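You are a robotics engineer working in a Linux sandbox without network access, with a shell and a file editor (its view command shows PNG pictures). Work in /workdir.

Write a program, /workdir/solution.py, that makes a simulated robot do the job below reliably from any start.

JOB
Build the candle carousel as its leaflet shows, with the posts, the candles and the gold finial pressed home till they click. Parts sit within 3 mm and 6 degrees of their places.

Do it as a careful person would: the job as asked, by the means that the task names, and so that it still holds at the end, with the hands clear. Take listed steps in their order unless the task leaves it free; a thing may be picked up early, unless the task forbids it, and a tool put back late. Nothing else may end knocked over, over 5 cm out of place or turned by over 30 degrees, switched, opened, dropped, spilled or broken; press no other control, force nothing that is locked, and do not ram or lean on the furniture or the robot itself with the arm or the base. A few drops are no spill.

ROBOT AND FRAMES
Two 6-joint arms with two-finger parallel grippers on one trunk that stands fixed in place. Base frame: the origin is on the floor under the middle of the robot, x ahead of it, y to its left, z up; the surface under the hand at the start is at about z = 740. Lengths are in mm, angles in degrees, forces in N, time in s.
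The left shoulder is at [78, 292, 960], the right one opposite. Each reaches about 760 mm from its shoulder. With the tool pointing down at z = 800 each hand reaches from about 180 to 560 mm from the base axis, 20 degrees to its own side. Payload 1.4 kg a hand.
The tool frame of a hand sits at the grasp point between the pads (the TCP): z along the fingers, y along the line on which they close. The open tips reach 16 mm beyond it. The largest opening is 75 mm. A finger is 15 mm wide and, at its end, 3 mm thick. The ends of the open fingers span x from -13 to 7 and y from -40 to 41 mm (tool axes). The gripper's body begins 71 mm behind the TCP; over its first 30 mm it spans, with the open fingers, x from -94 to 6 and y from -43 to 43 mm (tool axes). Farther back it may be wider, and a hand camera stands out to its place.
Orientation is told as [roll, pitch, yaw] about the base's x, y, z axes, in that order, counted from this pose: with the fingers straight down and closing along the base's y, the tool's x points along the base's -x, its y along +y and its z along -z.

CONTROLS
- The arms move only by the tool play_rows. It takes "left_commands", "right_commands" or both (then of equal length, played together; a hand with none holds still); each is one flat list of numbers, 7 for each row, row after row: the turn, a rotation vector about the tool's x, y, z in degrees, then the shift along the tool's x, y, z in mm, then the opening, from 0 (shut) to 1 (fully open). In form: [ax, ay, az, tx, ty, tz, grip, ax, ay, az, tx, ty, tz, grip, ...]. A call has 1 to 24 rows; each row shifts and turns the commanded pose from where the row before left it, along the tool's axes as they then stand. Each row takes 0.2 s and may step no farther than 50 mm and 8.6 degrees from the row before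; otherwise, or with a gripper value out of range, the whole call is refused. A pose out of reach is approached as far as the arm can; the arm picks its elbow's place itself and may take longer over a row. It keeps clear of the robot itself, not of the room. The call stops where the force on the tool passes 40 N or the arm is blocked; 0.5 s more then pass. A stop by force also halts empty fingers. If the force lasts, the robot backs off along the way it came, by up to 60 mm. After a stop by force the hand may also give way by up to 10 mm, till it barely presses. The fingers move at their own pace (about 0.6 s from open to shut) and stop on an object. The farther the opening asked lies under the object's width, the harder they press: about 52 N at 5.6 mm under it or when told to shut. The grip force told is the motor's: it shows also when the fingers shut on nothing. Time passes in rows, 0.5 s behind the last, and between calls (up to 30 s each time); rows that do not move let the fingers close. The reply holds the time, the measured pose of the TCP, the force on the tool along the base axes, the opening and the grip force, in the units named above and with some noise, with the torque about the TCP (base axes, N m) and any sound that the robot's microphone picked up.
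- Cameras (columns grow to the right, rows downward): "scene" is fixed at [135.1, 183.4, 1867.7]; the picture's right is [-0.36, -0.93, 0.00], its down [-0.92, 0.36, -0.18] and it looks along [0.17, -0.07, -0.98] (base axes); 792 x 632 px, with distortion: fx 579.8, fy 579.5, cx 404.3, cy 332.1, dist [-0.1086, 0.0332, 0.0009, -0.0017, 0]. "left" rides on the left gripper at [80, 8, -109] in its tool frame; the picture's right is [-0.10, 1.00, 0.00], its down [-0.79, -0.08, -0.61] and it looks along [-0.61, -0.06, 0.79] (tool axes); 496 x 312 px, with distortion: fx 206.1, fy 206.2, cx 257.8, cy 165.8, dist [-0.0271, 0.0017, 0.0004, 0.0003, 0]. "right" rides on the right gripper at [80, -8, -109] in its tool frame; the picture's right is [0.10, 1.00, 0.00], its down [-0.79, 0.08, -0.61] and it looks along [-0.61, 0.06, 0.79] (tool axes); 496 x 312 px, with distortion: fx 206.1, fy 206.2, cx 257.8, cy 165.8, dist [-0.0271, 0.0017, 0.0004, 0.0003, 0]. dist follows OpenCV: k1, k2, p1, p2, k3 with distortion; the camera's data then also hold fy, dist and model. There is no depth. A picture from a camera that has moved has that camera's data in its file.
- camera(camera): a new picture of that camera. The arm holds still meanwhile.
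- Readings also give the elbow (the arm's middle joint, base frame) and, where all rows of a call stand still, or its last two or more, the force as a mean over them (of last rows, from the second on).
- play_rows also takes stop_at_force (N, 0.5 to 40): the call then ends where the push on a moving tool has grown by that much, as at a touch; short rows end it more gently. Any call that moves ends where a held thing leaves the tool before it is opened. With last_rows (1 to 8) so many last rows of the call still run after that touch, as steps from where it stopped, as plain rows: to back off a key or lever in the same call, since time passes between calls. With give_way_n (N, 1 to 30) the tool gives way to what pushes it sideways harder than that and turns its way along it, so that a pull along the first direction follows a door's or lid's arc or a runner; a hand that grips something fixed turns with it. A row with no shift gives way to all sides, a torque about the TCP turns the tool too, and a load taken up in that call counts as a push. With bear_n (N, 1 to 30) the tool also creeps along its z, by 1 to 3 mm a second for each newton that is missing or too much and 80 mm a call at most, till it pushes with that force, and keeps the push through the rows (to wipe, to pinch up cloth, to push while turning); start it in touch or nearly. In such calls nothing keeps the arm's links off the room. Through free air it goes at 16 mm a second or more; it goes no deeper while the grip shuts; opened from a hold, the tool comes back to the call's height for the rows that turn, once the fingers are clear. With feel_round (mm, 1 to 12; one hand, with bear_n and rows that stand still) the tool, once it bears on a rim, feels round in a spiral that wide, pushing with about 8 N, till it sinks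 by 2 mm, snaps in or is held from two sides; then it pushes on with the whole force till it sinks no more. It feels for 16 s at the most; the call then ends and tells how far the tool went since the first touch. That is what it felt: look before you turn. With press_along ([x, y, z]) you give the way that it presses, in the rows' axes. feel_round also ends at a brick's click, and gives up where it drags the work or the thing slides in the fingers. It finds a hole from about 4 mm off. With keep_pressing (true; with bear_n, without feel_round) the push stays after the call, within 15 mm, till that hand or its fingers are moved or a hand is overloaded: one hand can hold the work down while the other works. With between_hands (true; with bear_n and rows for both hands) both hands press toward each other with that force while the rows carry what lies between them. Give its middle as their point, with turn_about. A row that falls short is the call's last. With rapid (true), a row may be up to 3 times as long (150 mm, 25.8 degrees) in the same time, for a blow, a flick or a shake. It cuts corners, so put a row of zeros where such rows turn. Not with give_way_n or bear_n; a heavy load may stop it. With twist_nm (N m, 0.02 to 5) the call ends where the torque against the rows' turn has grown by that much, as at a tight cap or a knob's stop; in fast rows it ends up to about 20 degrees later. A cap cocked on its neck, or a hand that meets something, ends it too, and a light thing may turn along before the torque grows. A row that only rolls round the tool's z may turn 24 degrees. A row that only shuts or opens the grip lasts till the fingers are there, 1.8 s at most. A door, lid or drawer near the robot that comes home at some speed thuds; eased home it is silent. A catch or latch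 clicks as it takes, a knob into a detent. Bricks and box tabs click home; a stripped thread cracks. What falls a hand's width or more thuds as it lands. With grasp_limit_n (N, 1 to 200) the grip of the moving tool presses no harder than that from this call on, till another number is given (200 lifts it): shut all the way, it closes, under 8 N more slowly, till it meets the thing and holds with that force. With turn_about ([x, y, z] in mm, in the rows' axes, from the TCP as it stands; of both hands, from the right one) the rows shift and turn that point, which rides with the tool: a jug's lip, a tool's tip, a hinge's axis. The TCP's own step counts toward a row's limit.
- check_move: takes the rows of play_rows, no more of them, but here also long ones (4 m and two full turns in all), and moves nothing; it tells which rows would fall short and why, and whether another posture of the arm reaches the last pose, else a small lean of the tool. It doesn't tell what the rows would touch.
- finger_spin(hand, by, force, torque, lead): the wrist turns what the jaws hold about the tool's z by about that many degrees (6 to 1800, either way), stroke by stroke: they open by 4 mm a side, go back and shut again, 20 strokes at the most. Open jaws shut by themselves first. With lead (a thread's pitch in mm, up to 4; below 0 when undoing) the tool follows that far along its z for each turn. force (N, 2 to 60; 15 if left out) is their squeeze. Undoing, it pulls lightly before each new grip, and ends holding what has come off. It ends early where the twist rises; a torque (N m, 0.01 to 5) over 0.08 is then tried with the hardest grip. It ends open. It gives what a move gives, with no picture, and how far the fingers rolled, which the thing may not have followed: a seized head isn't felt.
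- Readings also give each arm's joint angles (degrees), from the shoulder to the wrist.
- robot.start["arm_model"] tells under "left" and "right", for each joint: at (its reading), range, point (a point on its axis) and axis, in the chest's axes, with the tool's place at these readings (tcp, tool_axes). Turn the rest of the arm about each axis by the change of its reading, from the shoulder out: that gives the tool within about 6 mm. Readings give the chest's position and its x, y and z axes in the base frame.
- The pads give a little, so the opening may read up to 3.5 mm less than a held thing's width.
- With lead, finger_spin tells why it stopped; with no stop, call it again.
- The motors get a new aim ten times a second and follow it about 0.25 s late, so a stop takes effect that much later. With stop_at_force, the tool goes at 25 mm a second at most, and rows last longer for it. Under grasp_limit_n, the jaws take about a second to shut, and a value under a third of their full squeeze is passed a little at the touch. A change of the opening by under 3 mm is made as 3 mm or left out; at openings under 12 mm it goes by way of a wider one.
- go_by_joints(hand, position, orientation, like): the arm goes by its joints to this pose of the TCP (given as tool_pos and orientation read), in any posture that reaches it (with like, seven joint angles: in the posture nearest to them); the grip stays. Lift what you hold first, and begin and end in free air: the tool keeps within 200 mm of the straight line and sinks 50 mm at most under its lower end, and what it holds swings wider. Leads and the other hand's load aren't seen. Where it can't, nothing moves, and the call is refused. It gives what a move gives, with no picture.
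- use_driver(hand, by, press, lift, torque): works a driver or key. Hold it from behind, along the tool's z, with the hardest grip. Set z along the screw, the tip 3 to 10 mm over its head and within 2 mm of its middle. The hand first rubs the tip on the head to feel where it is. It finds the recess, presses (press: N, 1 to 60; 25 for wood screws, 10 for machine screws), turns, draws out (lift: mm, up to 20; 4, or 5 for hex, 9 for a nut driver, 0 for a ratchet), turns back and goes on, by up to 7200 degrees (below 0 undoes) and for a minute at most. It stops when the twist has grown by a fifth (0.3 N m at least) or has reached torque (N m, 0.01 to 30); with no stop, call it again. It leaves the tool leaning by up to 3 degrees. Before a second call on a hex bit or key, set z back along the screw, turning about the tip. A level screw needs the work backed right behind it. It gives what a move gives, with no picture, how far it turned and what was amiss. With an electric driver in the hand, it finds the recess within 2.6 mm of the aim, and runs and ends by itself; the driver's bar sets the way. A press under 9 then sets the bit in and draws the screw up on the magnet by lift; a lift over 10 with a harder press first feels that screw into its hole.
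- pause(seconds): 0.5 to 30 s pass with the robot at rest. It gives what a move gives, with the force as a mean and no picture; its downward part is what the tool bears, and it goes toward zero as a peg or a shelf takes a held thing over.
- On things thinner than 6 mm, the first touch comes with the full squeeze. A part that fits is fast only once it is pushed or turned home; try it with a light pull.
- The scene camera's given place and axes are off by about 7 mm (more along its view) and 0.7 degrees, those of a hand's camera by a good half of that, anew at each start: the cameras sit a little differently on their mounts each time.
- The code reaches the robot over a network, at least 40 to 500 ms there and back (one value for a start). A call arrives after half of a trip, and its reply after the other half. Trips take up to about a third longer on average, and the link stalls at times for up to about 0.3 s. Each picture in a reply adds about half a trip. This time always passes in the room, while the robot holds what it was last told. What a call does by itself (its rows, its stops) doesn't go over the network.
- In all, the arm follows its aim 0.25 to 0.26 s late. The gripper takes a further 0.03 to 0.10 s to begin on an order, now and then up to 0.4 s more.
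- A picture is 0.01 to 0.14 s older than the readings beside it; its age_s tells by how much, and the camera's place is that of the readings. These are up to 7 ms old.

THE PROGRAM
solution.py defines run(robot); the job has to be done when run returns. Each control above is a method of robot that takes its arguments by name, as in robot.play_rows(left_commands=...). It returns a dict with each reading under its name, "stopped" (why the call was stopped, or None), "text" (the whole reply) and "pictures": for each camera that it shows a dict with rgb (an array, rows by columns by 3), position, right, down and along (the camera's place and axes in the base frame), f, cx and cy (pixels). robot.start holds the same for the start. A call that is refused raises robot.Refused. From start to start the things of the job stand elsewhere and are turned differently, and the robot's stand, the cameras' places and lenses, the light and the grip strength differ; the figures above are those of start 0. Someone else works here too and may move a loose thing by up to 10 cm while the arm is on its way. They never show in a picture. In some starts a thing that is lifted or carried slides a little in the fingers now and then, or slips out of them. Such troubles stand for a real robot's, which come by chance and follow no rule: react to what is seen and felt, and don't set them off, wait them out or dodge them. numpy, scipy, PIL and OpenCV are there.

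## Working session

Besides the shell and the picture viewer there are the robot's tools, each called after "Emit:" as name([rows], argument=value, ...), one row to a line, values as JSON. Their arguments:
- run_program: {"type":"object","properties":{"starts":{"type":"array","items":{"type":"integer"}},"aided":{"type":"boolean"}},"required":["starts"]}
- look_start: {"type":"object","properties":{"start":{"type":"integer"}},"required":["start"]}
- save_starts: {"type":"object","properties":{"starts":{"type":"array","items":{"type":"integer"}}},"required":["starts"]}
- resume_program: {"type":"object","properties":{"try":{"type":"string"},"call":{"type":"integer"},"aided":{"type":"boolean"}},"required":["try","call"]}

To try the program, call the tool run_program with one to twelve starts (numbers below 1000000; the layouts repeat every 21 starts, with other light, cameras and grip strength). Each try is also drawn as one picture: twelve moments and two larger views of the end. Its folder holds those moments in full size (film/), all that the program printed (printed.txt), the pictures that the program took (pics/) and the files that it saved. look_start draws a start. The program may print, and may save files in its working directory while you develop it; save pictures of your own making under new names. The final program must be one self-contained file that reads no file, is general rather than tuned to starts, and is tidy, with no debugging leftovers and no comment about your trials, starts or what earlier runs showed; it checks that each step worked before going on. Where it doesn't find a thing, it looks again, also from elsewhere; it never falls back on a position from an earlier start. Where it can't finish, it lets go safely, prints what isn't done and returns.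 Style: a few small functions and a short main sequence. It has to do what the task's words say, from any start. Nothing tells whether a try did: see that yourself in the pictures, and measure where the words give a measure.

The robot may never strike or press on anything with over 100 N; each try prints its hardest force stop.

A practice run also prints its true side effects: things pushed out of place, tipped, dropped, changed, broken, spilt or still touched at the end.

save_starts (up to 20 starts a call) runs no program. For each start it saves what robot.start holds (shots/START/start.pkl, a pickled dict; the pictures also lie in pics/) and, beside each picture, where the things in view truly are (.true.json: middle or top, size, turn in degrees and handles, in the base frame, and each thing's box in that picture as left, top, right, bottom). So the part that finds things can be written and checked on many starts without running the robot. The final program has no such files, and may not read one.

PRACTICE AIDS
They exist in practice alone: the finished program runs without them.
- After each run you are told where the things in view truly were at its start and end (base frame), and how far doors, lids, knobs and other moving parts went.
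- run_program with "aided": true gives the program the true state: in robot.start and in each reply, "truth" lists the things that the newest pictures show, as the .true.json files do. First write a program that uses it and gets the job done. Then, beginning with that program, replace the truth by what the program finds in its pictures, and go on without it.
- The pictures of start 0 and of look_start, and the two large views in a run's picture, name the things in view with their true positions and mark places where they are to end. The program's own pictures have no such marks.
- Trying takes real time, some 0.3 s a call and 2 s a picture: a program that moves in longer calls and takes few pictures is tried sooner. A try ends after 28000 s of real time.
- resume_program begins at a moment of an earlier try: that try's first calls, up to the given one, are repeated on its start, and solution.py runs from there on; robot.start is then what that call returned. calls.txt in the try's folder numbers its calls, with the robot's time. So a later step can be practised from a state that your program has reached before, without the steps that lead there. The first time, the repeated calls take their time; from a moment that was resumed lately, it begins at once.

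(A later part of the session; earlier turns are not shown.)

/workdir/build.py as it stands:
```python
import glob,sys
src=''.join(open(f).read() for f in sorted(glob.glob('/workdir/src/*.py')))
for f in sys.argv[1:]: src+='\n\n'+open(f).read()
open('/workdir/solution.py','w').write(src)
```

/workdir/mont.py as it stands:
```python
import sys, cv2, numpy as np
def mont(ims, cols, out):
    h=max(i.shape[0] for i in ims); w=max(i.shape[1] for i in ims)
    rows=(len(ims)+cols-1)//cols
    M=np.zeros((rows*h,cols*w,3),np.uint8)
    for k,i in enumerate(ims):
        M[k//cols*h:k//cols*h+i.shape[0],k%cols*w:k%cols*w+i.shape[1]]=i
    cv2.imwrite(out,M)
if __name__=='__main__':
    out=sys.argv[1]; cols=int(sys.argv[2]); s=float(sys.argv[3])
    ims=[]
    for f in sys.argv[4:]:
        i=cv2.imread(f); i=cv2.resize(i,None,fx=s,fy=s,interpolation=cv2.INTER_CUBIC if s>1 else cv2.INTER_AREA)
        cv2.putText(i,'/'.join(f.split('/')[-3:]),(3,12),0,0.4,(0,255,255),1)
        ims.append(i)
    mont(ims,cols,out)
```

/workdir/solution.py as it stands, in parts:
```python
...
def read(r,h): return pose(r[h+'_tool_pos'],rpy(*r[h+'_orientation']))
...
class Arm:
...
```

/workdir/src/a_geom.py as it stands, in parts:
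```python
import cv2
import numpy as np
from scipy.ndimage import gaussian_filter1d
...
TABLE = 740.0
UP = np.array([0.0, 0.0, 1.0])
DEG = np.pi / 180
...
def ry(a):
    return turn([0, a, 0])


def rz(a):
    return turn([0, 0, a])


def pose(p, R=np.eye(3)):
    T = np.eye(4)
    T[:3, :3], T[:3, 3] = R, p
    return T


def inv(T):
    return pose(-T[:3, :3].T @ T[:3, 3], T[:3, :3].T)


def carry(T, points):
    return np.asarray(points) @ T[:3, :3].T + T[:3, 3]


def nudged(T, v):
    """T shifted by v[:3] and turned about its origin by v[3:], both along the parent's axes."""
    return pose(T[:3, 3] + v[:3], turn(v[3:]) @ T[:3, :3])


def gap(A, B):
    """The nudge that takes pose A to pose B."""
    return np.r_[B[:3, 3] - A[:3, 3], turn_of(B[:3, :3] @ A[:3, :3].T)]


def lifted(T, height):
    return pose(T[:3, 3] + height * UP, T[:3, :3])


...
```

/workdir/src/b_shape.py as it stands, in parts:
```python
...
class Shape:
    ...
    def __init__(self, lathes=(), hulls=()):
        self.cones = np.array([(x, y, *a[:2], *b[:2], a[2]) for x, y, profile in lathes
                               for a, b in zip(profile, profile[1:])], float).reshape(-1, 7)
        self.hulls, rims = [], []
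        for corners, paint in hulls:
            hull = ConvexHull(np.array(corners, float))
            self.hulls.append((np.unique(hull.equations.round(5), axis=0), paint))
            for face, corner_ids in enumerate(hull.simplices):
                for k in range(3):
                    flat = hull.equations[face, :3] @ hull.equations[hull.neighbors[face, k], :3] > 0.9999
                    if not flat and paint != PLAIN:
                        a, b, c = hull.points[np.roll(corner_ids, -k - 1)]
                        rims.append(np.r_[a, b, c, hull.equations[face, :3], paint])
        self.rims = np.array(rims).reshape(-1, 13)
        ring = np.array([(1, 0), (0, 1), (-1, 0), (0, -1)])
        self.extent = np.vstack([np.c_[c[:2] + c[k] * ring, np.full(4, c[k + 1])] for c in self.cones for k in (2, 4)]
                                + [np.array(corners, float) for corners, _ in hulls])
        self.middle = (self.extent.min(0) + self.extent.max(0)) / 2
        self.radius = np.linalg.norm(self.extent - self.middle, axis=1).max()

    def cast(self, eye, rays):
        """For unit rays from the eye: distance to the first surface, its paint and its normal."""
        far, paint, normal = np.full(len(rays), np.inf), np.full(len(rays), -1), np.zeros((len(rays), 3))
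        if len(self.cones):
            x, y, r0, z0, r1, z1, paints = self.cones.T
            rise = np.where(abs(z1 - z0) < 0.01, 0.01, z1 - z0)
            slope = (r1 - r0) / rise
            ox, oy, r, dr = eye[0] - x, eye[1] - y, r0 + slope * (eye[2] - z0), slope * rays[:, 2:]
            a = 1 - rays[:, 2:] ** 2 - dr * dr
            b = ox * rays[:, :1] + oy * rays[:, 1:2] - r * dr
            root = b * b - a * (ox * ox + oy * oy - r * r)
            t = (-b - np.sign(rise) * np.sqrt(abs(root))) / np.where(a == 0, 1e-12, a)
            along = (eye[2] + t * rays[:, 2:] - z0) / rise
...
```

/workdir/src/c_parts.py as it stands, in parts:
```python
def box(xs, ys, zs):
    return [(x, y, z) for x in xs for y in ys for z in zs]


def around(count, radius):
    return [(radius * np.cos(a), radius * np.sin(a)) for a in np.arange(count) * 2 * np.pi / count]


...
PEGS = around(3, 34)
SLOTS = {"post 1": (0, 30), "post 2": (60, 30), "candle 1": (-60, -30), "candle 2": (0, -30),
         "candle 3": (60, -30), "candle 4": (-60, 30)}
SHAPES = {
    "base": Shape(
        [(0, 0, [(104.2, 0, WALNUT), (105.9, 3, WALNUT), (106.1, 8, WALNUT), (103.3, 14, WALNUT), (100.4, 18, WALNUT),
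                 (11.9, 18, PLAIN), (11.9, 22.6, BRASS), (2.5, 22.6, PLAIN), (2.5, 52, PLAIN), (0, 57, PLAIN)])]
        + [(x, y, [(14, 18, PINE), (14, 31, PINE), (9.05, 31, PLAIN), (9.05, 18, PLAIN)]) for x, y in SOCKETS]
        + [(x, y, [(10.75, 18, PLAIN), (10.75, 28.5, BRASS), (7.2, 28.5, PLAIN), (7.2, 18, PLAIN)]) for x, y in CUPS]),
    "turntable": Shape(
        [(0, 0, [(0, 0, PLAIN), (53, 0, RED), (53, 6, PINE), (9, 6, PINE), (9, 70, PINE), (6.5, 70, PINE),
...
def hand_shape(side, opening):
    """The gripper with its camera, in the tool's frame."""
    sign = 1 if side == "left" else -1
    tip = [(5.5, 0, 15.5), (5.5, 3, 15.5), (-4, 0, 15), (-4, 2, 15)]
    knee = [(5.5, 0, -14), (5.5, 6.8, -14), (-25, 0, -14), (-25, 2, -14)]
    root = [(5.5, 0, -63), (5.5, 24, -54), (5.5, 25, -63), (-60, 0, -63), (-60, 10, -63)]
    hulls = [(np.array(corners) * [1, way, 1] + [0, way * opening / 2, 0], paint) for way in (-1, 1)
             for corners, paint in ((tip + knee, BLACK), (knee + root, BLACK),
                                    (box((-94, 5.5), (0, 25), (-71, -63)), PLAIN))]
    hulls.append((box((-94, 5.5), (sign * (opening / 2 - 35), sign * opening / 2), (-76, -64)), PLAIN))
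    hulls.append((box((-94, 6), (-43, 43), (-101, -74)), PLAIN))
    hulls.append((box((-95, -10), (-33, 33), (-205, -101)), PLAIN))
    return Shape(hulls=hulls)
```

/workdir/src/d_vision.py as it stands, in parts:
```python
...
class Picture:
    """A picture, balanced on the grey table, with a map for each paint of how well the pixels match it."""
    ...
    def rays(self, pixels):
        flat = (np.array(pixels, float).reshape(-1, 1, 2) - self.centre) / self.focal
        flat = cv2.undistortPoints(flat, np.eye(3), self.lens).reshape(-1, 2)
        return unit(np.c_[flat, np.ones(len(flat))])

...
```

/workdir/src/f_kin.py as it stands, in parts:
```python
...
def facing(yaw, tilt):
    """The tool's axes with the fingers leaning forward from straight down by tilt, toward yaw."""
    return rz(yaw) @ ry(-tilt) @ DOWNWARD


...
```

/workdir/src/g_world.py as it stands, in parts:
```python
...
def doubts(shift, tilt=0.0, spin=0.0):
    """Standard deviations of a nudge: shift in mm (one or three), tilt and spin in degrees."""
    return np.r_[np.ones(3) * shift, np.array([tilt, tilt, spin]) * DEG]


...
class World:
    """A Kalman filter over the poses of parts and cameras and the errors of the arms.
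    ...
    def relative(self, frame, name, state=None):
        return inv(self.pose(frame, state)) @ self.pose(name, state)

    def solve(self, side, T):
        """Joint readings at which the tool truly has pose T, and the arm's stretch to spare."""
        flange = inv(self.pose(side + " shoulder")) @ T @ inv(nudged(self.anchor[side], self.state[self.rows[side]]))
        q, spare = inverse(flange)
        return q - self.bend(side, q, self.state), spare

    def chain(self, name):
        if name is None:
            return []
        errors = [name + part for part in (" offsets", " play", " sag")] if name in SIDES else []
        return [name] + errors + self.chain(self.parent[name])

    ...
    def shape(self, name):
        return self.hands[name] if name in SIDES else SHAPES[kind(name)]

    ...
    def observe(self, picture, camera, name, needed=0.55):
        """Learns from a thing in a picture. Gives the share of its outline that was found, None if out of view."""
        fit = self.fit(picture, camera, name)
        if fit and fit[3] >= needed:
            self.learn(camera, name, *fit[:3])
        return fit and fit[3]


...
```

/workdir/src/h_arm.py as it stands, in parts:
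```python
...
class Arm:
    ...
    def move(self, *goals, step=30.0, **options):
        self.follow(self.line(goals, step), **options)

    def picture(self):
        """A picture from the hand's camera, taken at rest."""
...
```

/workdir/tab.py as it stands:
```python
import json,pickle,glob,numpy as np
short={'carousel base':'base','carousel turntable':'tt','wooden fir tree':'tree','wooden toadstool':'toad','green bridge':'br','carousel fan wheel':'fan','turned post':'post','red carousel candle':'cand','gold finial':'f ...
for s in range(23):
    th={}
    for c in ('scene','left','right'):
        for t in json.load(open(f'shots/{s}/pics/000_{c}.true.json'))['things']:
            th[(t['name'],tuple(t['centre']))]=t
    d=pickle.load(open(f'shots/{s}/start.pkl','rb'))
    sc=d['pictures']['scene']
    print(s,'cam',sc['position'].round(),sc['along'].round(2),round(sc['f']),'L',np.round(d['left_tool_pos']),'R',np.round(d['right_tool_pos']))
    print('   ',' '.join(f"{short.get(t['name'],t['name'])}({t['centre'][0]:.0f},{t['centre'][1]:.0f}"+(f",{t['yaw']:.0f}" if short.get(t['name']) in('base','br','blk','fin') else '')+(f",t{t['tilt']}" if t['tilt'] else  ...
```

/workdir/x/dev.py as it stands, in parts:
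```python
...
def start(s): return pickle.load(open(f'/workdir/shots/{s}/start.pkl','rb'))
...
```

```bash
cd /workdir && python3 tab.py | cut -c1-330; cat x/lib0.py; cat x/m8.py
```

```text
0 cam [ 135.  183. 1868.] [ 0.17 -0.07 -0.98] 580 L [ 274.  194. 1019.] R [ 296. -405.  958.]
    base(457,194,-178) fan(348,-160) tt(489,493) blk(535,-39,-86) fin(302,144,-91,t84) br(224,244,-84) tree(321,339) toad(285,429) toad(362,598) z {745.0, 739.0, 740.0}
1 cam [ 200.  324. 1800.] [ 0.2  -0.29 -0.94] 645 L [255. 474. 999.] R [ 271. -453.  959.]
    base(507,104,-86) fan(337,-223) tt(522,398) blk(502,-170,-75) fin(363,254,90,t84) br(295,86,103) tree(304,239) toad(363,376) toad(530,300) z {745.0, 739.0, 740.0}
2 cam [ 228.   73. 1856.] [ 0.13  0.03 -0.99] 677 L [316. 109. 963.] R [ 264. -466. 1005.]
    base(489,36,-93) fan(372,-201) tt(562,237) fin(311,339,166,t84) br(306,27,107) tree(382,192) toad(385,447) toad(597,373) z {745.0, 739.0, 740.0}
3 cam [ 110.  730. 1401.] [ 0.24 -0.73 -0.64] 730 L [314. 105. 962.] R [ 341. -199.  961.]
    base(451,-2,-87) fan(367,-321) tt(463,260) blk(547,-227,-93) fin(232,249,-168,t84) br(279,70,70) tree(464,156) toad(265,329) toad(360,243) z {745.0, 739.0, 740.0}
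4 cam [  25.  269. 2128.] [ 0.24 -0.16 -0.96] 773 L [320. 100. 962.] R [ 364. -221.  962.]
    base(494,31,92) fan(321,-298) carousel leaflet(738,-29) tt(520,276) blk(527,-186,-96) fin(248,364,-29,t84) br(324,111,101) tree(386,446) toad(264,272) toad(383,285) z {745.0, 739.0, 740.0}
5 cam [ 224.  229. 1799.] [ 0.15 -0.2  -0.97] 622 L [323.  82. 963.] R [ 327. -272.  962.]
    base(457,0,112) fan(318,-373) tt(310,332) blk(499,-258,-87) fin(310,192,-108,t84) br(227,41,-84) tree(250,209) toad(492,209) toad(566,231) z {745.0, 739.0, 740.0}
6 cam [ -328. -1346.  1756.] [ 0.41  0.72 -0.56] 794 L [292. 412. 958.] R [ 315. -237. 1018.]
    base(465,-50,-90) fan(422,-461) tt(476,180) blk(584,-271,-94) fin(287,56,159,t84) br(317,-92,98) tree(386,-190) toad(456,292) toad(629,108) z {745.0, 739.0, 740.0}
7 cam [ 154.  251. 1762.] [ 0.21 -0.2  -0.96] 556 L [336. 204. 961.] R [ 281. -442.  982.]
    base(483,98,-96) fan(357,-118) tt(451,311) fin(631,272,-157,t84) br(299,229,103) tree(313,406) toad(416,430) toad(593,378) z {745.0, 739.0, 740.0}
8 cam [ 160.   16. 1852.] [ 0.2  -0.01 -0.98] 612 L [ 325.  223. 1014.] R [ 293. -418.  984.]
    base(499,221,-82) fan(315,-88) tt(538,420) blk(517,-36,-105) fin(278,382,92,t84) br(307,52,0) tree(420,427) toad(344,188) toad(431,526) z {745.0, 739.0, 740.0}
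9 cam [ 292. -351. 1752.] [ 0.16  0.32 -0.93] 544 L [319. 101. 962.] R [ 362. -243.  961.]
    base(465,-50,-90) fan(353,-292) tt(516,185) blk(581,-289,-89) fin(402,175,-99,t84) br(298,61,-72) tree(275,241) toad(427,355) toad(339,207) z {745.0, 739.0, 740.0}
10 cam [ 275.  220. 1732.] [ 0.19 -0.19 -0.96] 645 L [310. 120. 986.] R [ 349. -183.  961.]
    base(489,42,-104) fan(441,-206) tt(549,316) blk(599,-199,-93) fin(577,216,51,t84) br(290,150,-65) tree(276,287) toad(441,286) toad(416,223) z {745.0, 739.0, 740.0}
11 cam [ 113.  -95. 1866.] [ 0.24  0.16 -0.96] 600 L [300. 150. 998.] R [ 262. -462.  960.]
    base(463,62,-92) fan(352,-227) tt(492,313) fin(366,243,60,t84) br(306,70,-92) tree(352,299) toad(312,372) toad(264,213) z {745.0, 739.0, 740.0}
12 cam [  60.  331. 2119.] [ 0.21 -0.16 -0.96] 794 L [ 283.  180. 1027.] R [ 288. -422.  983.]
    base(460,135,-83) fan(347,-111) tt(555,373) fin(372,298,80,t84) br(265,152,-60) tree(279,329) toad(401,458) toad(343,474) z {745.0, 739.0, 740.0}
13 cam [ 201.   86. 1822.] [ 0.21 -0.16 -0.96] 664 L [267.  51. 963.] R [ 242. -487.  961.]
    base(495,21,-72) fan(349,-264) tt(516,248) blk(545,-248,-98) fin(321,200,142,t84) br(307,51,91) tree(281,-99) toad(332,265) toad(502,396) z {745.0, 739.0, 740.0}
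14 cam [  89.  -92. 1840.] [ 0.22  0.07 -0.97] 593 L [309. 124. 963.] R [ 261. -464.  960.]
    base(456,72,95) fan(243,-207) tt(502,338) blk(469,-180,-70) fin(273,348,-108,t84) br(246,160,-84) tree(476,451) toad(266,297) toad(349,260) z {745.0, 739.0, 740.0}
15 cam [ 329.  855. 1395.] [ 0.13 -0.77 -0.62] 672 L [ 301.  152. 1006.] R [ 271. -454.  961.]
    base(530,78,-101) fan(364,-225) tt(475,316) blk(569,-181,-106) fin(390,299,95,t84) br(318,99,77) tree(301,323) toad(472,466) toad(336,249) z {745.0, 739.0, 740.0}
16 cam [ 185.  285. 1758.] [ 0.19 -0.31 -0.93] 603 L [304. 134. 963.] R [ 338. -204.  962.]
    base(540,27,96) fan(291,-260) tt(490,220) blk(572,-232,-81) fin(277,16,36,t84) br(412,-222,87) tree(351,268) toad(556,340) toad(367,185) z {745.0, 739.0, 740.0}
17 cam [ 309.    3. 1811.] [ 0.18 -0.12 -0.98] 625 L [305. 384. 962.] R [ 268. -289.  962.]
    base(560,-59,89) fan(395,-314) tt(599,223) blk(570,-321,-89) fin(451,197,-118,t84) br(381,9,101) tree(532,101) toad(397,-154) toad(451,101) z {745.0, 739.0, 740.0}
18 cam [ -46.  914. 1725.] [ 0.35 -0.63 -0.69] 794 L [321. 102. 962.] R [ 342. -195.  961.]
    base(480,42,-88) fan(400,-170) carousel leaflet(726,158) tt(531,332) blk(600,-185,-95) fin(368,210,-144,t84) br(293,120,74) tree(303,252) toad(450,191) toad(364,452) z {745.0, 739.0, 740.0}
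19 cam [ 186.  342. 1834.] [ 0.16 -0.17 -0.97] 640 L [339. 204. 962.] R [ 292. -413.  960.]
    base(453,197,-88) fan(380,-181) carousel leaflet(718,297) tt(490,395) blk(555,-49,-95) fin(227,534,1,t84) br(225,70,81) tree(297,225) toad(384,403) toad(332,467) z {745.0, 739.0, 740.0}
20 cam [  44.  331. 1826.] [ 0.26 -0.22 -0.94] 648 L [334. 210. 963.] R [ 286. -429.  985.]
    base(462,160,-100) fan(294,-202) carousel leaflet(719,35) tt(478,396) blk(515,-102,-93) fin(353,-41,174,t84) br(279,160,106) tree(339,455) toad(338,384) toad(503,532) z {745.0, 739.0, 740.0}
21 cam [  80.  -32. 1846.] [ 0.29  0.07 -0.95] 619 L [ 214.  510. 1005.] R [ 297. -405.  985.]
    base(457,194,-178) fan(348,-160) tt(489,493) fin(302,144,-91,t84) br(224,244,-84) tree(321,339) toad(285,429) toad(362,598) z {745.0, 739.0, 740.0}
22 cam [-475. -952. 2048.] [ 0.49  0.54 -0.68] 794 L [307. 126. 962.] R [ 270. -453.  959.]
    base(507,104,-86) fan(337,-223) carousel leaflet(734,87) tt(522,398) blk(502,-170,-75) fin(363,254,90,t84) br(295,86,103) tree(304,239) toad(363,376) toad(530,300) z {745.0, 739.0, 740.0}
import numpy as np, time, pickle
from scipy.spatial.transform import Rotation as Rot
R0=np.diag([-1.,1,-1])
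def pose(p,R):
    T=np.eye(4);T[:3,:3]=R;T[:3,3]=p;return T
def rpy(r,p,y): return Rot.from_euler('xyz',[r,p,y],degrees=True).as_matrix()@R0
def read(r,h): return pose(r[h+'_tool_pos'],rpy(*r[h+'_orientation']))
def rows_to(A,B,g,step=30,turn=6,n=None):
    rv=Rot.from_matrix(A[:3,:3].T@B[:3,:3]).as_rotvec()
    d=B[:3,3]-A[:3,3]
    if n is None: n=int(max(1,np.ceil(np.linalg.norm(d)/step),np.ceil(np.degrees(np.linalg.norm(rv))/turn)))
    rows=[];R=A[:3,:3]
    for k in range(n):
        rows.append(list(np.degrees(rv/n))+list(R.T@d/n)+[g]); R=R@Rot.from_rotvec(rv/n).as_matrix()
    return rows
def err(A,B):
    return np.round(B[:3,3]-A[:3,3],1), np.round(Rot.from_matrix(B[:3,:3]@A[:3,:3].T).as_rotvec(degrees=True),1)
class Arm:
    def __init__(s,robot,h):
        s.robot=robot;s.h=h;s.cmd=read(robot.start,h);s.g=1;s.r=robot.start
    def play(s,rows,**k):
        for i in range(0,len(rows),24):
            s.r=s.robot.play_rows(**{s.h+'_commands':[float(x) for r in rows[i:i+24] for x in r]},**k)
        return s.r
    def go(s,T,tag='',**k):
        t=time.time()
        s.play(rows_to(s.cmd,T,s.g),**k);s.cmd=T.copy()
        print(tag,s.h,'t',s.r['t'],'err',*err(T,read(s.r,s.h)),'F',s.r[s.h+'_contact_force'],s.r['stopped'],list(s.r.get('pictures',{})),round(time.time()-t,1))
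def rx(a): c,s=np.cos(a),np.sin(a); return np.array([[1,0,0],[0,c,-s],[0,s,c]])
def ry(a): c,s=np.cos(a),np.sin(a); return np.array([[c,0,s],[0,1,0],[-s,0,c]])
def rz(a): c,s=np.cos(a),np.sin(a); return np.array([[c,-s,0],[s,c,0],[0,0,1]])
SH={'left':np.array([60,300,960.]),'right':np.array([60,-300,960.])}
WT=np.array([44,0,166.3])
LO=np.radians([-148,-88,-88,-178,-88,-118]);HI=np.radians([148,118,85,-2,88,118])
def fk(h,q):
    A=rz(q[0]);a=q[1]+q[2]+q[3]
    W=SH[h]+A@(np.array([20,0,0])+ry(q[1])@[0,0,264]+ry(q[1]+q[2])@[245,0,60]+ry(a)@[0,0,-74])
    R=A@ry(a)@rx(q[4])@rz(q[5])@R0
    return pose(W+R@WT,R)
def ik(h,T):
    R=T[:3,:3];W=T[:3,3]-R@WT-SH[h];q1=np.arctan2(W[1],W[0]);A=rz(-q1)
    M=A@R@R0
    a=np.arctan2(M[0,2],M[2,2]);q5=-np.arcsin(M[1,2]);q6=np.arctan2(M[1,0],M[1,1])
    P=A@W+ry(a)@[0,0,74]-[20,0,0];d=np.hypot(P[0],P[2]);L=np.hypot(245,60)
    if d>264+L-0.5 or d<60: return None
    q2=np.arctan2(P[0],P[2])-np.arccos((264**2+d*d-L*L)/(2*264*d))
    e=P-ry(q2)@[0,0,264];q3=np.arctan2(60,245)-np.arctan2(e[2],e[0])-q2
    q=np.array([q1,q2,q3,a-q2-q3,q5,q6])
    return q if (q>=LO).all() and (q<=HI).all() else None
def qread(r,h):
    j=np.radians(r[h+'_joint angles']);s=1 if h=='left' else -1
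    return np.array([-s*j[0],j[1],j[3]-np.pi/2,j[4]-np.pi/2,s*(j[5]-np.pi/2),s*j[6]])
def ori(yaw,tilt,roll=0): return rz(np.radians(yaw))@ry(-np.radians(tilt))@rx(np.radians(roll))@R0
CAMP={'left':np.array([80,8,-110.]),'right':np.array([80,-8,-110.])}
CAMA={'left':np.array([-.609,-.06,.791]),'right':np.array([-.609,.06,.791])}
def lookat(h,P,dist,yaw,tilt,roll=0,up=0):
    R=ori(yaw,tilt,roll);a=Rot.from_rotvec([0,np.radians(up),0]).apply(CAMA[h])
    return pose(np.array(P)-R@(CAMP[h]+dist*a),R)
from m3 import *
def base(R0=104,R=105.5,z1=3,R2=105.5,z2=8,r3=103.5,z3=14,rt=100.5,zt=18,sd=78,sr=14,si=9.1,sz=31,cx=58,cy=62,cr=10.7,ci=7.3,cz=29,wr=12,wz=23,pr=2.5):
    S=[(0,0,[(R0,0,WALNUT),(R,z1,WALNUT),(R2,z2,WALNUT),(r3,z3,WALNUT),(rt,zt,WALNUT),(0,zt,0)]),(0,0,[(wr,zt,PLAIN),(wr,wz,BRASS),(pr,wz,PLAIN),(pr,52,PLAIN),(0,57,0)])]
    for s in(1,-1):
        S.append((s*sd,0,[(sr,zt,PINE),(sr,sz,PINE),(si,sz,PLAIN),(si,zt,PLAIN),(0,zt+.1,0)]))
        for t in(1,-1): S.append((s*cx,t*cy,[(cr,zt,PLAIN),(cr,cz,BRASS),(ci,cz,PLAIN),(ci,zt,PLAIN),(0,zt+.1,0)]))
    return Shape(S)
if __name__=='__main__':
    out=pickle.load(open('/workdir/x/cal.pkl','rb'));V=[]
    for s,(TBs,D) in out.items():
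        lg=pickle.load(open(f'/workdir/runs/006_start{s}/log.pkl','rb'))
        for d in D:
            if d['found']>.7 and d['tag']=='still':
                l=lg[d['i']];p=Picture(l['pic']);T=d['T'].copy();T[:3,3]*=1.013;V.append(dict(pic=p,T=T,others=rough(l['h'],p,l),d=d))
    P=joint(base,defaults(base),'R0 R R2 r3 rt sr si sz cx cy cr ci cz wr wz'.split(),V[::2],widths=(1.5,1.2,1,.8,.6,.5,.4,.4))
    for v in V:
        r=fit_outline(v['pic'],base(**P),v['T'],cov(4,1),v['others']);v['d'].update(T=r[0],info=r[1],found=r[3]);v['T']=r[0]
    pickle.dump(out,open('/workdir/x/cal2.pkl','wb'));pickle.dump(P,open('/workdir/x/baseP.pkl','wb'))
    V.sort(key=lambda v:(inv(v['T'])[2,3]/np.linalg.norm(v['T'][:3,3])))
    ims=[]
    for v in (V[0],V[2],V[40],V[-1]):
        im=draw(v['pic'],base(**P),v['T'],v['others'],box=900);ims.append(im[:520])
    mont(ims,2,'/workdir/v/a.png')
```

View /workdir/start0/pics/000_scene.png

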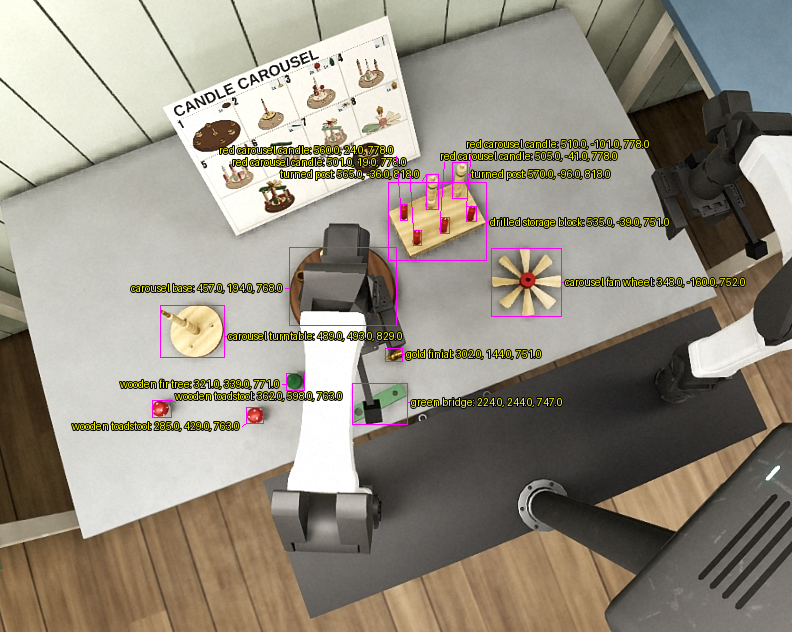

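```bash
cd /workdir/x && cat > p1.py <<'E'
from dev import *
p=Picture(start(0)['pictures']['scene'])
for z in (860,893):
    r=p.rays([(265,485),(310,617),(710,307),(765,430)])@p.stated[:3,:3].T;o=p.stated[:3,3]
    print(z,o+r*((z-o[2])/r[:,2:]))
E
python3 p1.py; cd ..; python3 mont.py v/a.png 2 1 shots/3/pics/000_scene.png shots/6/pics/000_scene.png shots/15/pics/000_scene.png shots/22/pics/000_scene.png
```

```text
860 [[ 149.44  432.33  860.  ]
 [ -81.14  434.55  860.  ]
 [ 151.58 -427.17  860.  ]
 [ -88.83 -423.68  860.  ]]
893 [[ 148.97  424.17  893.  ]
 [ -74.06  426.32  893.  ]
 [ 151.04 -407.18  893.  ]
 [ -81.49 -403.8   893.  ]]
```

View /workdir/v/a.png

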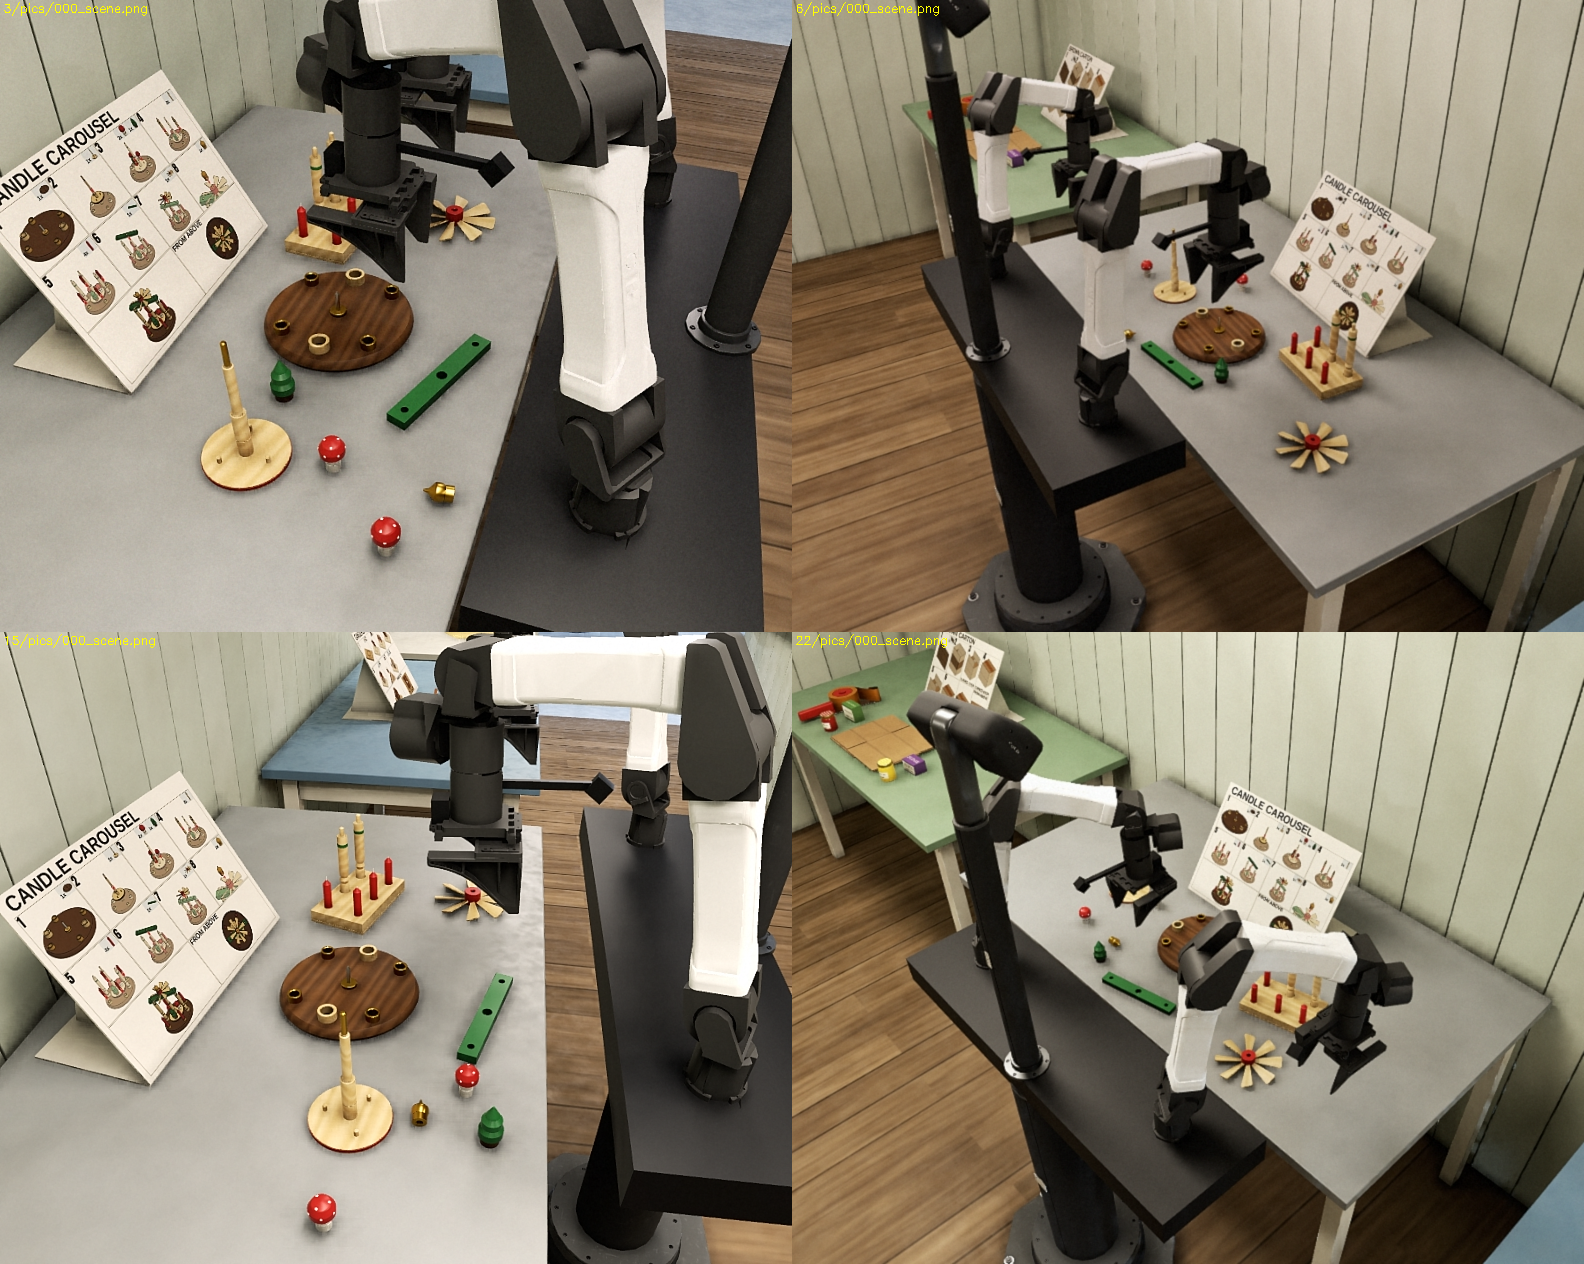

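```bash
cd /workdir && cat > src/i_room.py <<'E'


# ---------------------------------------------------------------- keeping clear

PLATFORM = np.mgrid[90:151:15, -425:426:10, 853:894:20].reshape(3, -1).T
LEAFLET_FOOT, LEAFLET_LEAN = 615.0, 0.5


def links(q, T, side):
    """The arm's links and the camera as capsules (end, end, radius), for joint angles q and tool pose T."""
    wrist = carry(T, -WRIST_TO_TCP)
    pitch, forearm = rz(q[0]) @ ry(q[1] + q[2] + q[3]), rz(q[0]) @ ry(q[1] + q[2])
    knuckle = wrist + 74 * pitch[:, 2]
    camera = carry(T, [87, 8 if side == "left" else -8, -119])
    return [(wrist, wrist + 55 * pitch[:, 0], 44), (wrist, knuckle, 44), (knuckle, knuckle - forearm @ [245, 0, 30], 48),
            (camera, camera, 25), (camera, carry(T, [-20, 0, -135]), 8)]


def distance_to(capsule, points):
    a, b, radius = capsule
    share = np.clip((points - a) @ (b - a) / ((b - a) @ (b - a) + 1e-9), 0, 1)
    return np.linalg.norm(points - a - share[:, None] * (b - a), axis=1) - radius


class Room:
    """The things round an arm, as points on their surfaces."""

    def __init__(self, world, side, without=(), reach=0.0):
        self.world, self.side = world, side
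        self.wall = max(LEAFLET_FOOT, reach)
        names = [name for name in world.things() if name not in without and side not in world.chain(name)]
        self.points = np.vstack([carry(world.pose(name), world.shape(name).skin) for name in names]
                                + [PLATFORM + world.pose(side + " shoulder")[:3, 3] - SHOULDERS[side]])

    def free(self, points):
        """How far points are from the table and from the leaning leaflet."""
        return np.minimum(points[:, 2] - TABLE,
                          (self.wall + LEAFLET_LEAN * (points[:, 2] - TABLE) - points[:, 0]) / np.hypot(1, LEAFLET_LEAN))

    def clearance(self, T, hand, floor=0.0):
        """The least gap between the arm and the room at tool pose T; negative also where T is out of reach.

        The fingertips may come nearer to the table by floor."""
        q, spare = self.world.solve(self.side, T)
        reserve = min((q - JOINT_RANGE[0]).min(), (JOINT_RANGE[1] - q).min()) / DEG
        if spare < 4 or reserve < 2:
            return min(spare - 4, reserve - 2) - 100
        corners = carry(T, hand.extent)
        least = self.free(corners + np.outer(hand.extent[:, 2] > -20, floor * UP)).min()
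        capsules = links(q, T, self.side)
        lowest = min(corners[:, 2].min(), *(min(a[2], b[2]) - radius for a, b, radius in capsules))
        points = self.points[self.points[:, 2] > lowest - 30]
        for capsule in capsules:
            least = min(least, self.free(np.array(capsule[:2])).min() - capsule[2],
                        distance_to(capsule, points).min(initial=99))
        points = carry(inv(T), points)
        points = points[np.linalg.norm(points - hand.middle, axis=1) < hand.radius + 30]
        for planes, _ in hand.hulls:
            least = min(least, (points @ planes[:, :3].T + planes[:, 3]).max(1).min(initial=99))
        return least

    def headroom(self, load):
        """How far the points of a carried thing stay above or beside the room."""
        middle = load.mean(0)
        radius = np.linalg.norm(load[:, :2] - middle[:2], axis=1).max()
        aside = np.linalg.norm(self.points[:, :2] - middle[:2], axis=1) - radius
        return min(np.maximum(aside, load[:, 2].min() - self.points[:, 2]).min(), self.free(load).min())

    def passable(self, a, b, hand, load, margin):
        change = gap(a, b)
        count = int(np.linalg.norm(change[:3]) / 20 + np.linalg.norm(change[3:]) / (8 * DEG)) + 1
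        for share in (np.arange(count) + 0.5) / count:
            T = nudged(a, change * share)
            if self.clearance(T, hand) < margin or len(load) and self.headroom(carry(T, load)) < margin:
                return False
        return True

    def route(self, a, b, hand, load=()):
        """Poses that lead from a to b over whatever stands between, or None."""
        for margin in (22, 12, 4):
            if self.passable(a, b, hand, load, margin):
                return [b]
            for height in np.arange(min(a[2, 3], b[2, 3]) + 30, 1130, 30):
                over = [lifted(T, max(0, height - T[2, 3])) for T in (a, b)]
                if self.passable(*over, hand, load, margin):
                    return over + [b]
        return None
E
python3 - <<'E'
import re
p='/workdir/src/b_shape.py';s=open(p).read()
s=s.replace('''        self.radius = np.linalg.norm(self.extent - self.middle, axis=1).max()
''','''        self.radius = np.linalg.norm(self.extent - self.middle, axis=1).max()

    @cached_property
    def skin(self):
        """Points that cover the surface, a few mm apart."""
        points = [np.c_[np.array(around(int(1.5 * r) + 1, r)) + (x, y), np.full(int(1.5 * r) + 1, z)]
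                  for x, y, r0, z0, r1, z1, _ in self.cones
                  for r, z in np.linspace((r0, z0), (r1, z1), int(np.hypot(r1 - r0, z1 - z0) / 5) + 2)]
        for a, b, c in self.rims[:, :9].reshape(-1, 3, 3):
            for share in np.linspace(0, 1, int(np.linalg.norm(c - (a + b) / 2) / 5) + 2):
                points.append(c + share * (np.linspace(a, b, int(np.linalg.norm(b - a) / 5) + 2) - c))
        points = np.vstack(points)
        return points[np.unique((points / 4).round(), axis=0, return_index=True)[1]]
''')
open(p,'w').write(s)
p='/workdir/src/a_geom.py';s=open(p).read()
s=s.replace('import cv2\n','from functools import cached_property\n\nimport cv2\n',1);open(p,'w').write(s)
p='/workdir/src/c_parts.py';s=open(p).read()
s=s.replace("box((-95, -10), (-33, 33), (-205, -101))","box((-75, -13), (-31, 31), (-190, -101))");open(p,'w').write(s)
E
cat > x/aid.py <<'E'
import pickle, time
np.set_printoptions(precision=2,suppress=True,linewidth=170)
NAMES={'carousel base':'base','carousel turntable':'turntable','wooden fir tree':'tree','wooden toadstool':'toadstool','green bridge':'bridge','carousel fan wheel':'fan','turned post':'post','red carousel candle':'candle','gold finial':'finial','drilled storage block':'block'}
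LOG=[]
def put_truth(world,things,sd=.4):
    n={}
    for t in things:
        k=NAMES.get(t['name'])
        if not k: continue
        n[k]=n.get(k,0)+1;name=k+(f' {n[k]}' if k in('toadstool','post','candle') else '')
        if k=='finial':
            R=rz(t['yaw']*DEG)@ry(t['tilt']*DEG);T=pose(np.array(t['centre'])-17*R[:,2],R)
        else: T=pose(t['centre'][:2]+[745 if k in('post','candle') else 740],rz(t['yaw']*DEG))
        world.put(name,None,T,doubts([sd,sd,.3],.1,.4))
def dump(name='log.pkl'): pickle.dump(LOG,open(name,'wb'))
class Spy:
    def __init__(s,robot): s.r=robot;s.start=robot.start;s.last=None
    def __getattr__(s,k):
        f=getattr(s.r,k)
        def g(**kw):
            s.last=f(**kw);return s.last
        return g
def D(v): return v/doubts(1,1,1)
def view_pose(world,side,P,dist,yaw,tilt,elev):
    R=facing(yaw,tilt);ray=rz(yaw)@[np.cos(elev),0,-np.sin(elev)]
    return pose(P-dist*ray-R@world.relative(side,side+' camera')[:3,3],R)
E
cat > x/r1.py <<'E'
def run(robot):
    things=TRUTH
    robot=Spy(robot);W=World(robot.start);put_truth(W,things);arms={s:Arm(robot,W,s) for s in SIDES}
    def park(a):
        sg=1 if a.side=='left' else -1
        T=pose(SHOULDERS[a.side]+rz(sg*55*DEG)@[250,0,70],facing(sg*55*DEG,0));a.move(lifted(a.pose(),max(0,1020-a.pose()[2,3])),T,step=40)
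    def shot(a,name,dist,daz,elev,dz=0,margin=12):
        P=carry(W.pose(name),W.shape(name).middle)+dz*UP;room=Room(W,a.side,reach=P[0]+35);hand=W.hands[a.side]
        b=np.arctan2(*(P-SHOULDERS[a.side])[1::-1])
        for d in (dist,dist*1.15,dist*1.3,dist*1.6):
          for off in (12,0,22,-10):
            tilt=52.4-elev+off
            T=view_pose(W,a.side,P,d,b+daz*DEG,tilt*DEG,elev*DEG)
            if room.clearance(T,hand)>margin:
                way=room.route(a.pose(),T,hand)
                if not way: continue
                a.move(*way,rest=2);e=gap(T,a.pose());p=a.picture();cam=a.side+' camera'
                f=W.observe(p,cam,a.side,.45);g=W.observe(p,cam,'base')
                LOG.append(dict(name=name,side=a.side,pic=robot.last['pictures'][a.side],truth=robot.last.get('truth'),cam=W.pose(cam),tool=a.pose(),opening=a.width,poses={n:W.pose(n) for n in W.things()},q=a.motors))
                print(len(LOG)-1,name,round(d),daz,elev,len(way),'err',D(e),f and round(f,2),g and round(g,2),a.reply['stopped']);return
        print('no view',name,dist,daz,elev)
    try:
        for a in arms.values(): park(a)
        LOG.append(dict(name='scene',pic=robot.camera(camera='scene')['pictures']['scene']))
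        for s,names in (('left',['turntable','toadstool 1','tree','finial','bridge']),('right',['fan','block','post 1','candle 1'])):
            a=arms[s]
            for daz,elev in ((0,50),(25,35),(-25,40)): shot(a,'base',290,daz,elev,margin=45)
            for n in names:
                dist={'turntable':190,'bridge':150,'fan':140,'block':190,'post 1':150}.get(n,85)
                for daz,elev in ((0,60),(-30,40),(30,40),(0,20),(20,10)): shot(a,n,dist,daz,elev)
                if n=='turntable':
                    for daz,elev,dz in ((0,40,-80),(30,20,-70),(0,10,60),(-20,30,70)): shot(a,n,110,daz,elev,dz)
                if n=='post 1':
                    for daz,elev,dz in ((0,10,50),(30,30,55),(-20,20,-20)): shot(a,n,85,daz,elev,dz)
            park(a)
            print(D(W.state[W.rows[s+' camera']]))
    finally: dump()
E
cat > mk.py <<'E'
import sys,json,subprocess,glob
# mk.py runfile [start ...]: builds solution.py with the aids; TRUTH from the saved start of that layout
args=sys.argv[1:];extra=['x/aid.py']
if len(args)>1:
    th={}
    for s in (int(args[1])%21,int(args[1])%21+21):
        for f in glob.glob(f'shots/{s}/pics/000_*.true.json'):
            for t in json.load(open(f))['things']: th[(t['name'],tuple(t['centre']))]={k:t[k] for k in('name','centre','yaw','tilt')}
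    open('x/_truth.py','w').write('TRUTH='+repr(list(th.values()))+'\n');extra.append('x/_truth.py');print(len(th),'things')
subprocess.run(['python3','build.py']+extra+[args[0]])
E
python3 mk.py x/r1.py 2; cat x/_truth.py; python3 -c "
import sys;sys.path.insert(0,'x')
from dev import *
print({k:len(v.skin) for k,v in SHAPES.items()})"
```

```text
15 things
TRUTH=[{'name': 'carousel base', 'centre': [489.0, 36.0, 768.0], 'yaw': -93.0, 'tilt': 0}, {'name': 'carousel turntable', 'centre': [562.0, 237.0, 829.0], 'yaw': -68.0, 'tilt': 0}, {'name': 'wooden fir tree', 'centre': [382.0, 192.0, 771.0], 'yaw': -48.0, 'tilt': 0}, {'name': 'wooden toadstool', 'centre': [385.0, 447.0, 763.0], 'yaw': -74.0, 'tilt': 0}, {'name': 'wooden toadstool', 'centre': [597.0, 373.0, 763.0], 'yaw': 144.0, 'tilt': 0}, {'name': 'green bridge', 'centre': [306.0, 27.0, 747.0], 'yaw': 107.0, 'tilt': 0}, {'name': 'carousel fan wheel', 'centre': [372.0, -201.0, 752.0], 'yaw': -33.0, 'tilt': 0}, {'name': 'turned post', 'centre': [596.0, -223.0, 818.0], 'yaw': -82.0, 'tilt': 0}, {'name': 'turned post', 'centre': [605.0, -282.0, 818.0], 'yaw': -82.0, 'tilt': 0}, {'name': 'red carousel candle', 'centre': [528.0, -172.0, 778.0], 'yaw': -82.0, 'tilt': 0}, {'name': 'red carousel candle', 'centre': [537.0, -232.0, 778.0], 'yaw': -82.0, 'tilt': 0}, {'name': 'red carousel candle', 'centre': [546.0, -291.0, 778.0], 'yaw': -82.0, 'tilt': 0}, {'name': 'red carousel candle', 'centre': [588.0, -164.0, 778.0], 'yaw': -82.0, 'tilt': 0}, {'name': 'gold finial', 'centre': [311.0, 339.0, 751.0], 'yaw': 166.0, 'tilt': 84}, {'name': 'drilled storage block', 'centre': [567.0, -227.0, 751.0], 'yaw': -82.0, 'tilt': 0}]
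{'base': 2946, 'turntable': 1342, 'toadstool': 191, 'tree': 295, 'post': 365, 'candle': 142, 'bridge': 1200, 'fan': 1090, 'finial': 109, 'block': 2990}
```

Emit:
run_program(starts=[2])

```text
start 2: the program crashed; ended at 6 s after 4 calls; force stops 0; side effects: none; picture: runs/007_start2/film.png
truly, at the start (base frame, mm): carousel base middle [489.0, 36.0, 768.0], turned -93.0 degrees; carousel turntable middle [562.0, 237.0, 829.0], turned -68.0 degrees; wooden fir tree middle [382.0, 192.0, 771.0], turned -48.0 degrees; wooden toadstool middle [385.0, 447.0, 763.0], turned -74.0 degrees; wooden toadstool middle [597.0, 373.0, 763.0], turned 144.0 degrees; green bridge middle [306.0, 27.0, 747.0], turned 107.0 degrees; carousel fan wheel middle [372.0, -201.0, 752.0], turned -33.0 degrees; turned post middle [596.0, -223.0, 818.0], turned -82.0 degrees; turned post middle [605.0, -282.0, 818.0], turned -82.0 degrees; red carousel candle middle [528.0, -172.0, 778.0], turned -82.0 degrees; red carousel candle middle [537.0, -232.0, 778.0], turned -82.0 degrees; red carousel candle middle [546.0, -291.0, 778.0], turned -82.0 degrees; red carousel candle middle [588.0, -164.0, 778.0], turned -82.0 degrees; gold finial middle [311.0, 339.0, 751.0], turned 166.0 degrees
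truly, at the end (base frame, mm): carousel base middle [489.0, 36.0, 768.0], turned -93.0 degrees; carousel turntable middle [562.0, 237.0, 829.0], turned -68.0 degrees; wooden fir tree middle [382.0, 192.0, 771.0], turned -48.0 degrees; wooden toadstool middle [385.0, 447.0, 763.0], turned -74.0 degrees; wooden toadstool middle [597.0, 373.0, 763.0], turned 144.0 degrees; green bridge middle [306.0, 27.0, 747.0], turned 107.0 degrees; carousel fan wheel middle [372.0, -201.0, 752.0], turned -33.0 degrees; turned post middle [596.0, -223.0, 818.0], turned -82.0 degrees; turned post middle [605.0, -282.0, 818.0], turned -82.0 degrees; red carousel candle middle [528.0, -172.0, 778.0], turned -82.0 degrees; red carousel candle middle [537.0, -232.0, 778.0], turned -82.0 degrees; red carousel candle middle [546.0, -291.0, 778.0], turned -82.0 degrees; red carousel candle middle [588.0, -164.0, 778.0], turned -82.0 degrees; gold finial middle [311.0, 339.0, 751.0], turned 166.0 degrees
no view base 290 0 50
Traceback (most recent call last):
  File "solution.py", line 859, in run
    for daz,elev in ((0,50),(25,35),(-25,40)): shot(a,'base',290,daz,elev,margin=45)
                                               ~~~~^^^^^^^^^^^^^^^^^^^^^^^^^^^^^^^^^
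  File "solution.py", line 849, in shot
    a.move(*way,rest=2);e=gap(T,a.pose());p=a.picture();cam=a.side+' camera'
    ~~~~~~^^^^^^^^^^^^^
  File "solution.py", line 702, in move
    self.follow(self.line(goals, step), **options)
    ~~~~~~~~~~~^^^^^^^^^^^^^^^^^^^^^^^^^^^^^^^^^^^
  File "solution.py", line 683, in follow
    self.play(aims + aims[-1:] * rest, **options)
    ~~~~~~~~~^^^^^^^^^^^^^^^^^^^^^^^^^^^^^^^^^^^^
  File "solution.py", line 666, in play
    self.reply = self.robot.play_rows(**{self.side + "_commands": [float(v) for v in rows]}, **options)
                 ~~~~~~~~~~~~~~~~~~~~^^^^^^^^^^^^^^^^^^^^^^^^^^^^^^^^^^^^^^^^^^^^^^^^^^^^^^^^^^^^^^^^^^
  File "solution.py", line 822, in g
    s.last=f(**kw);return s.last
           ~^^^^^^
Refused: row 1 steps farther than a row can; nothing moved
```

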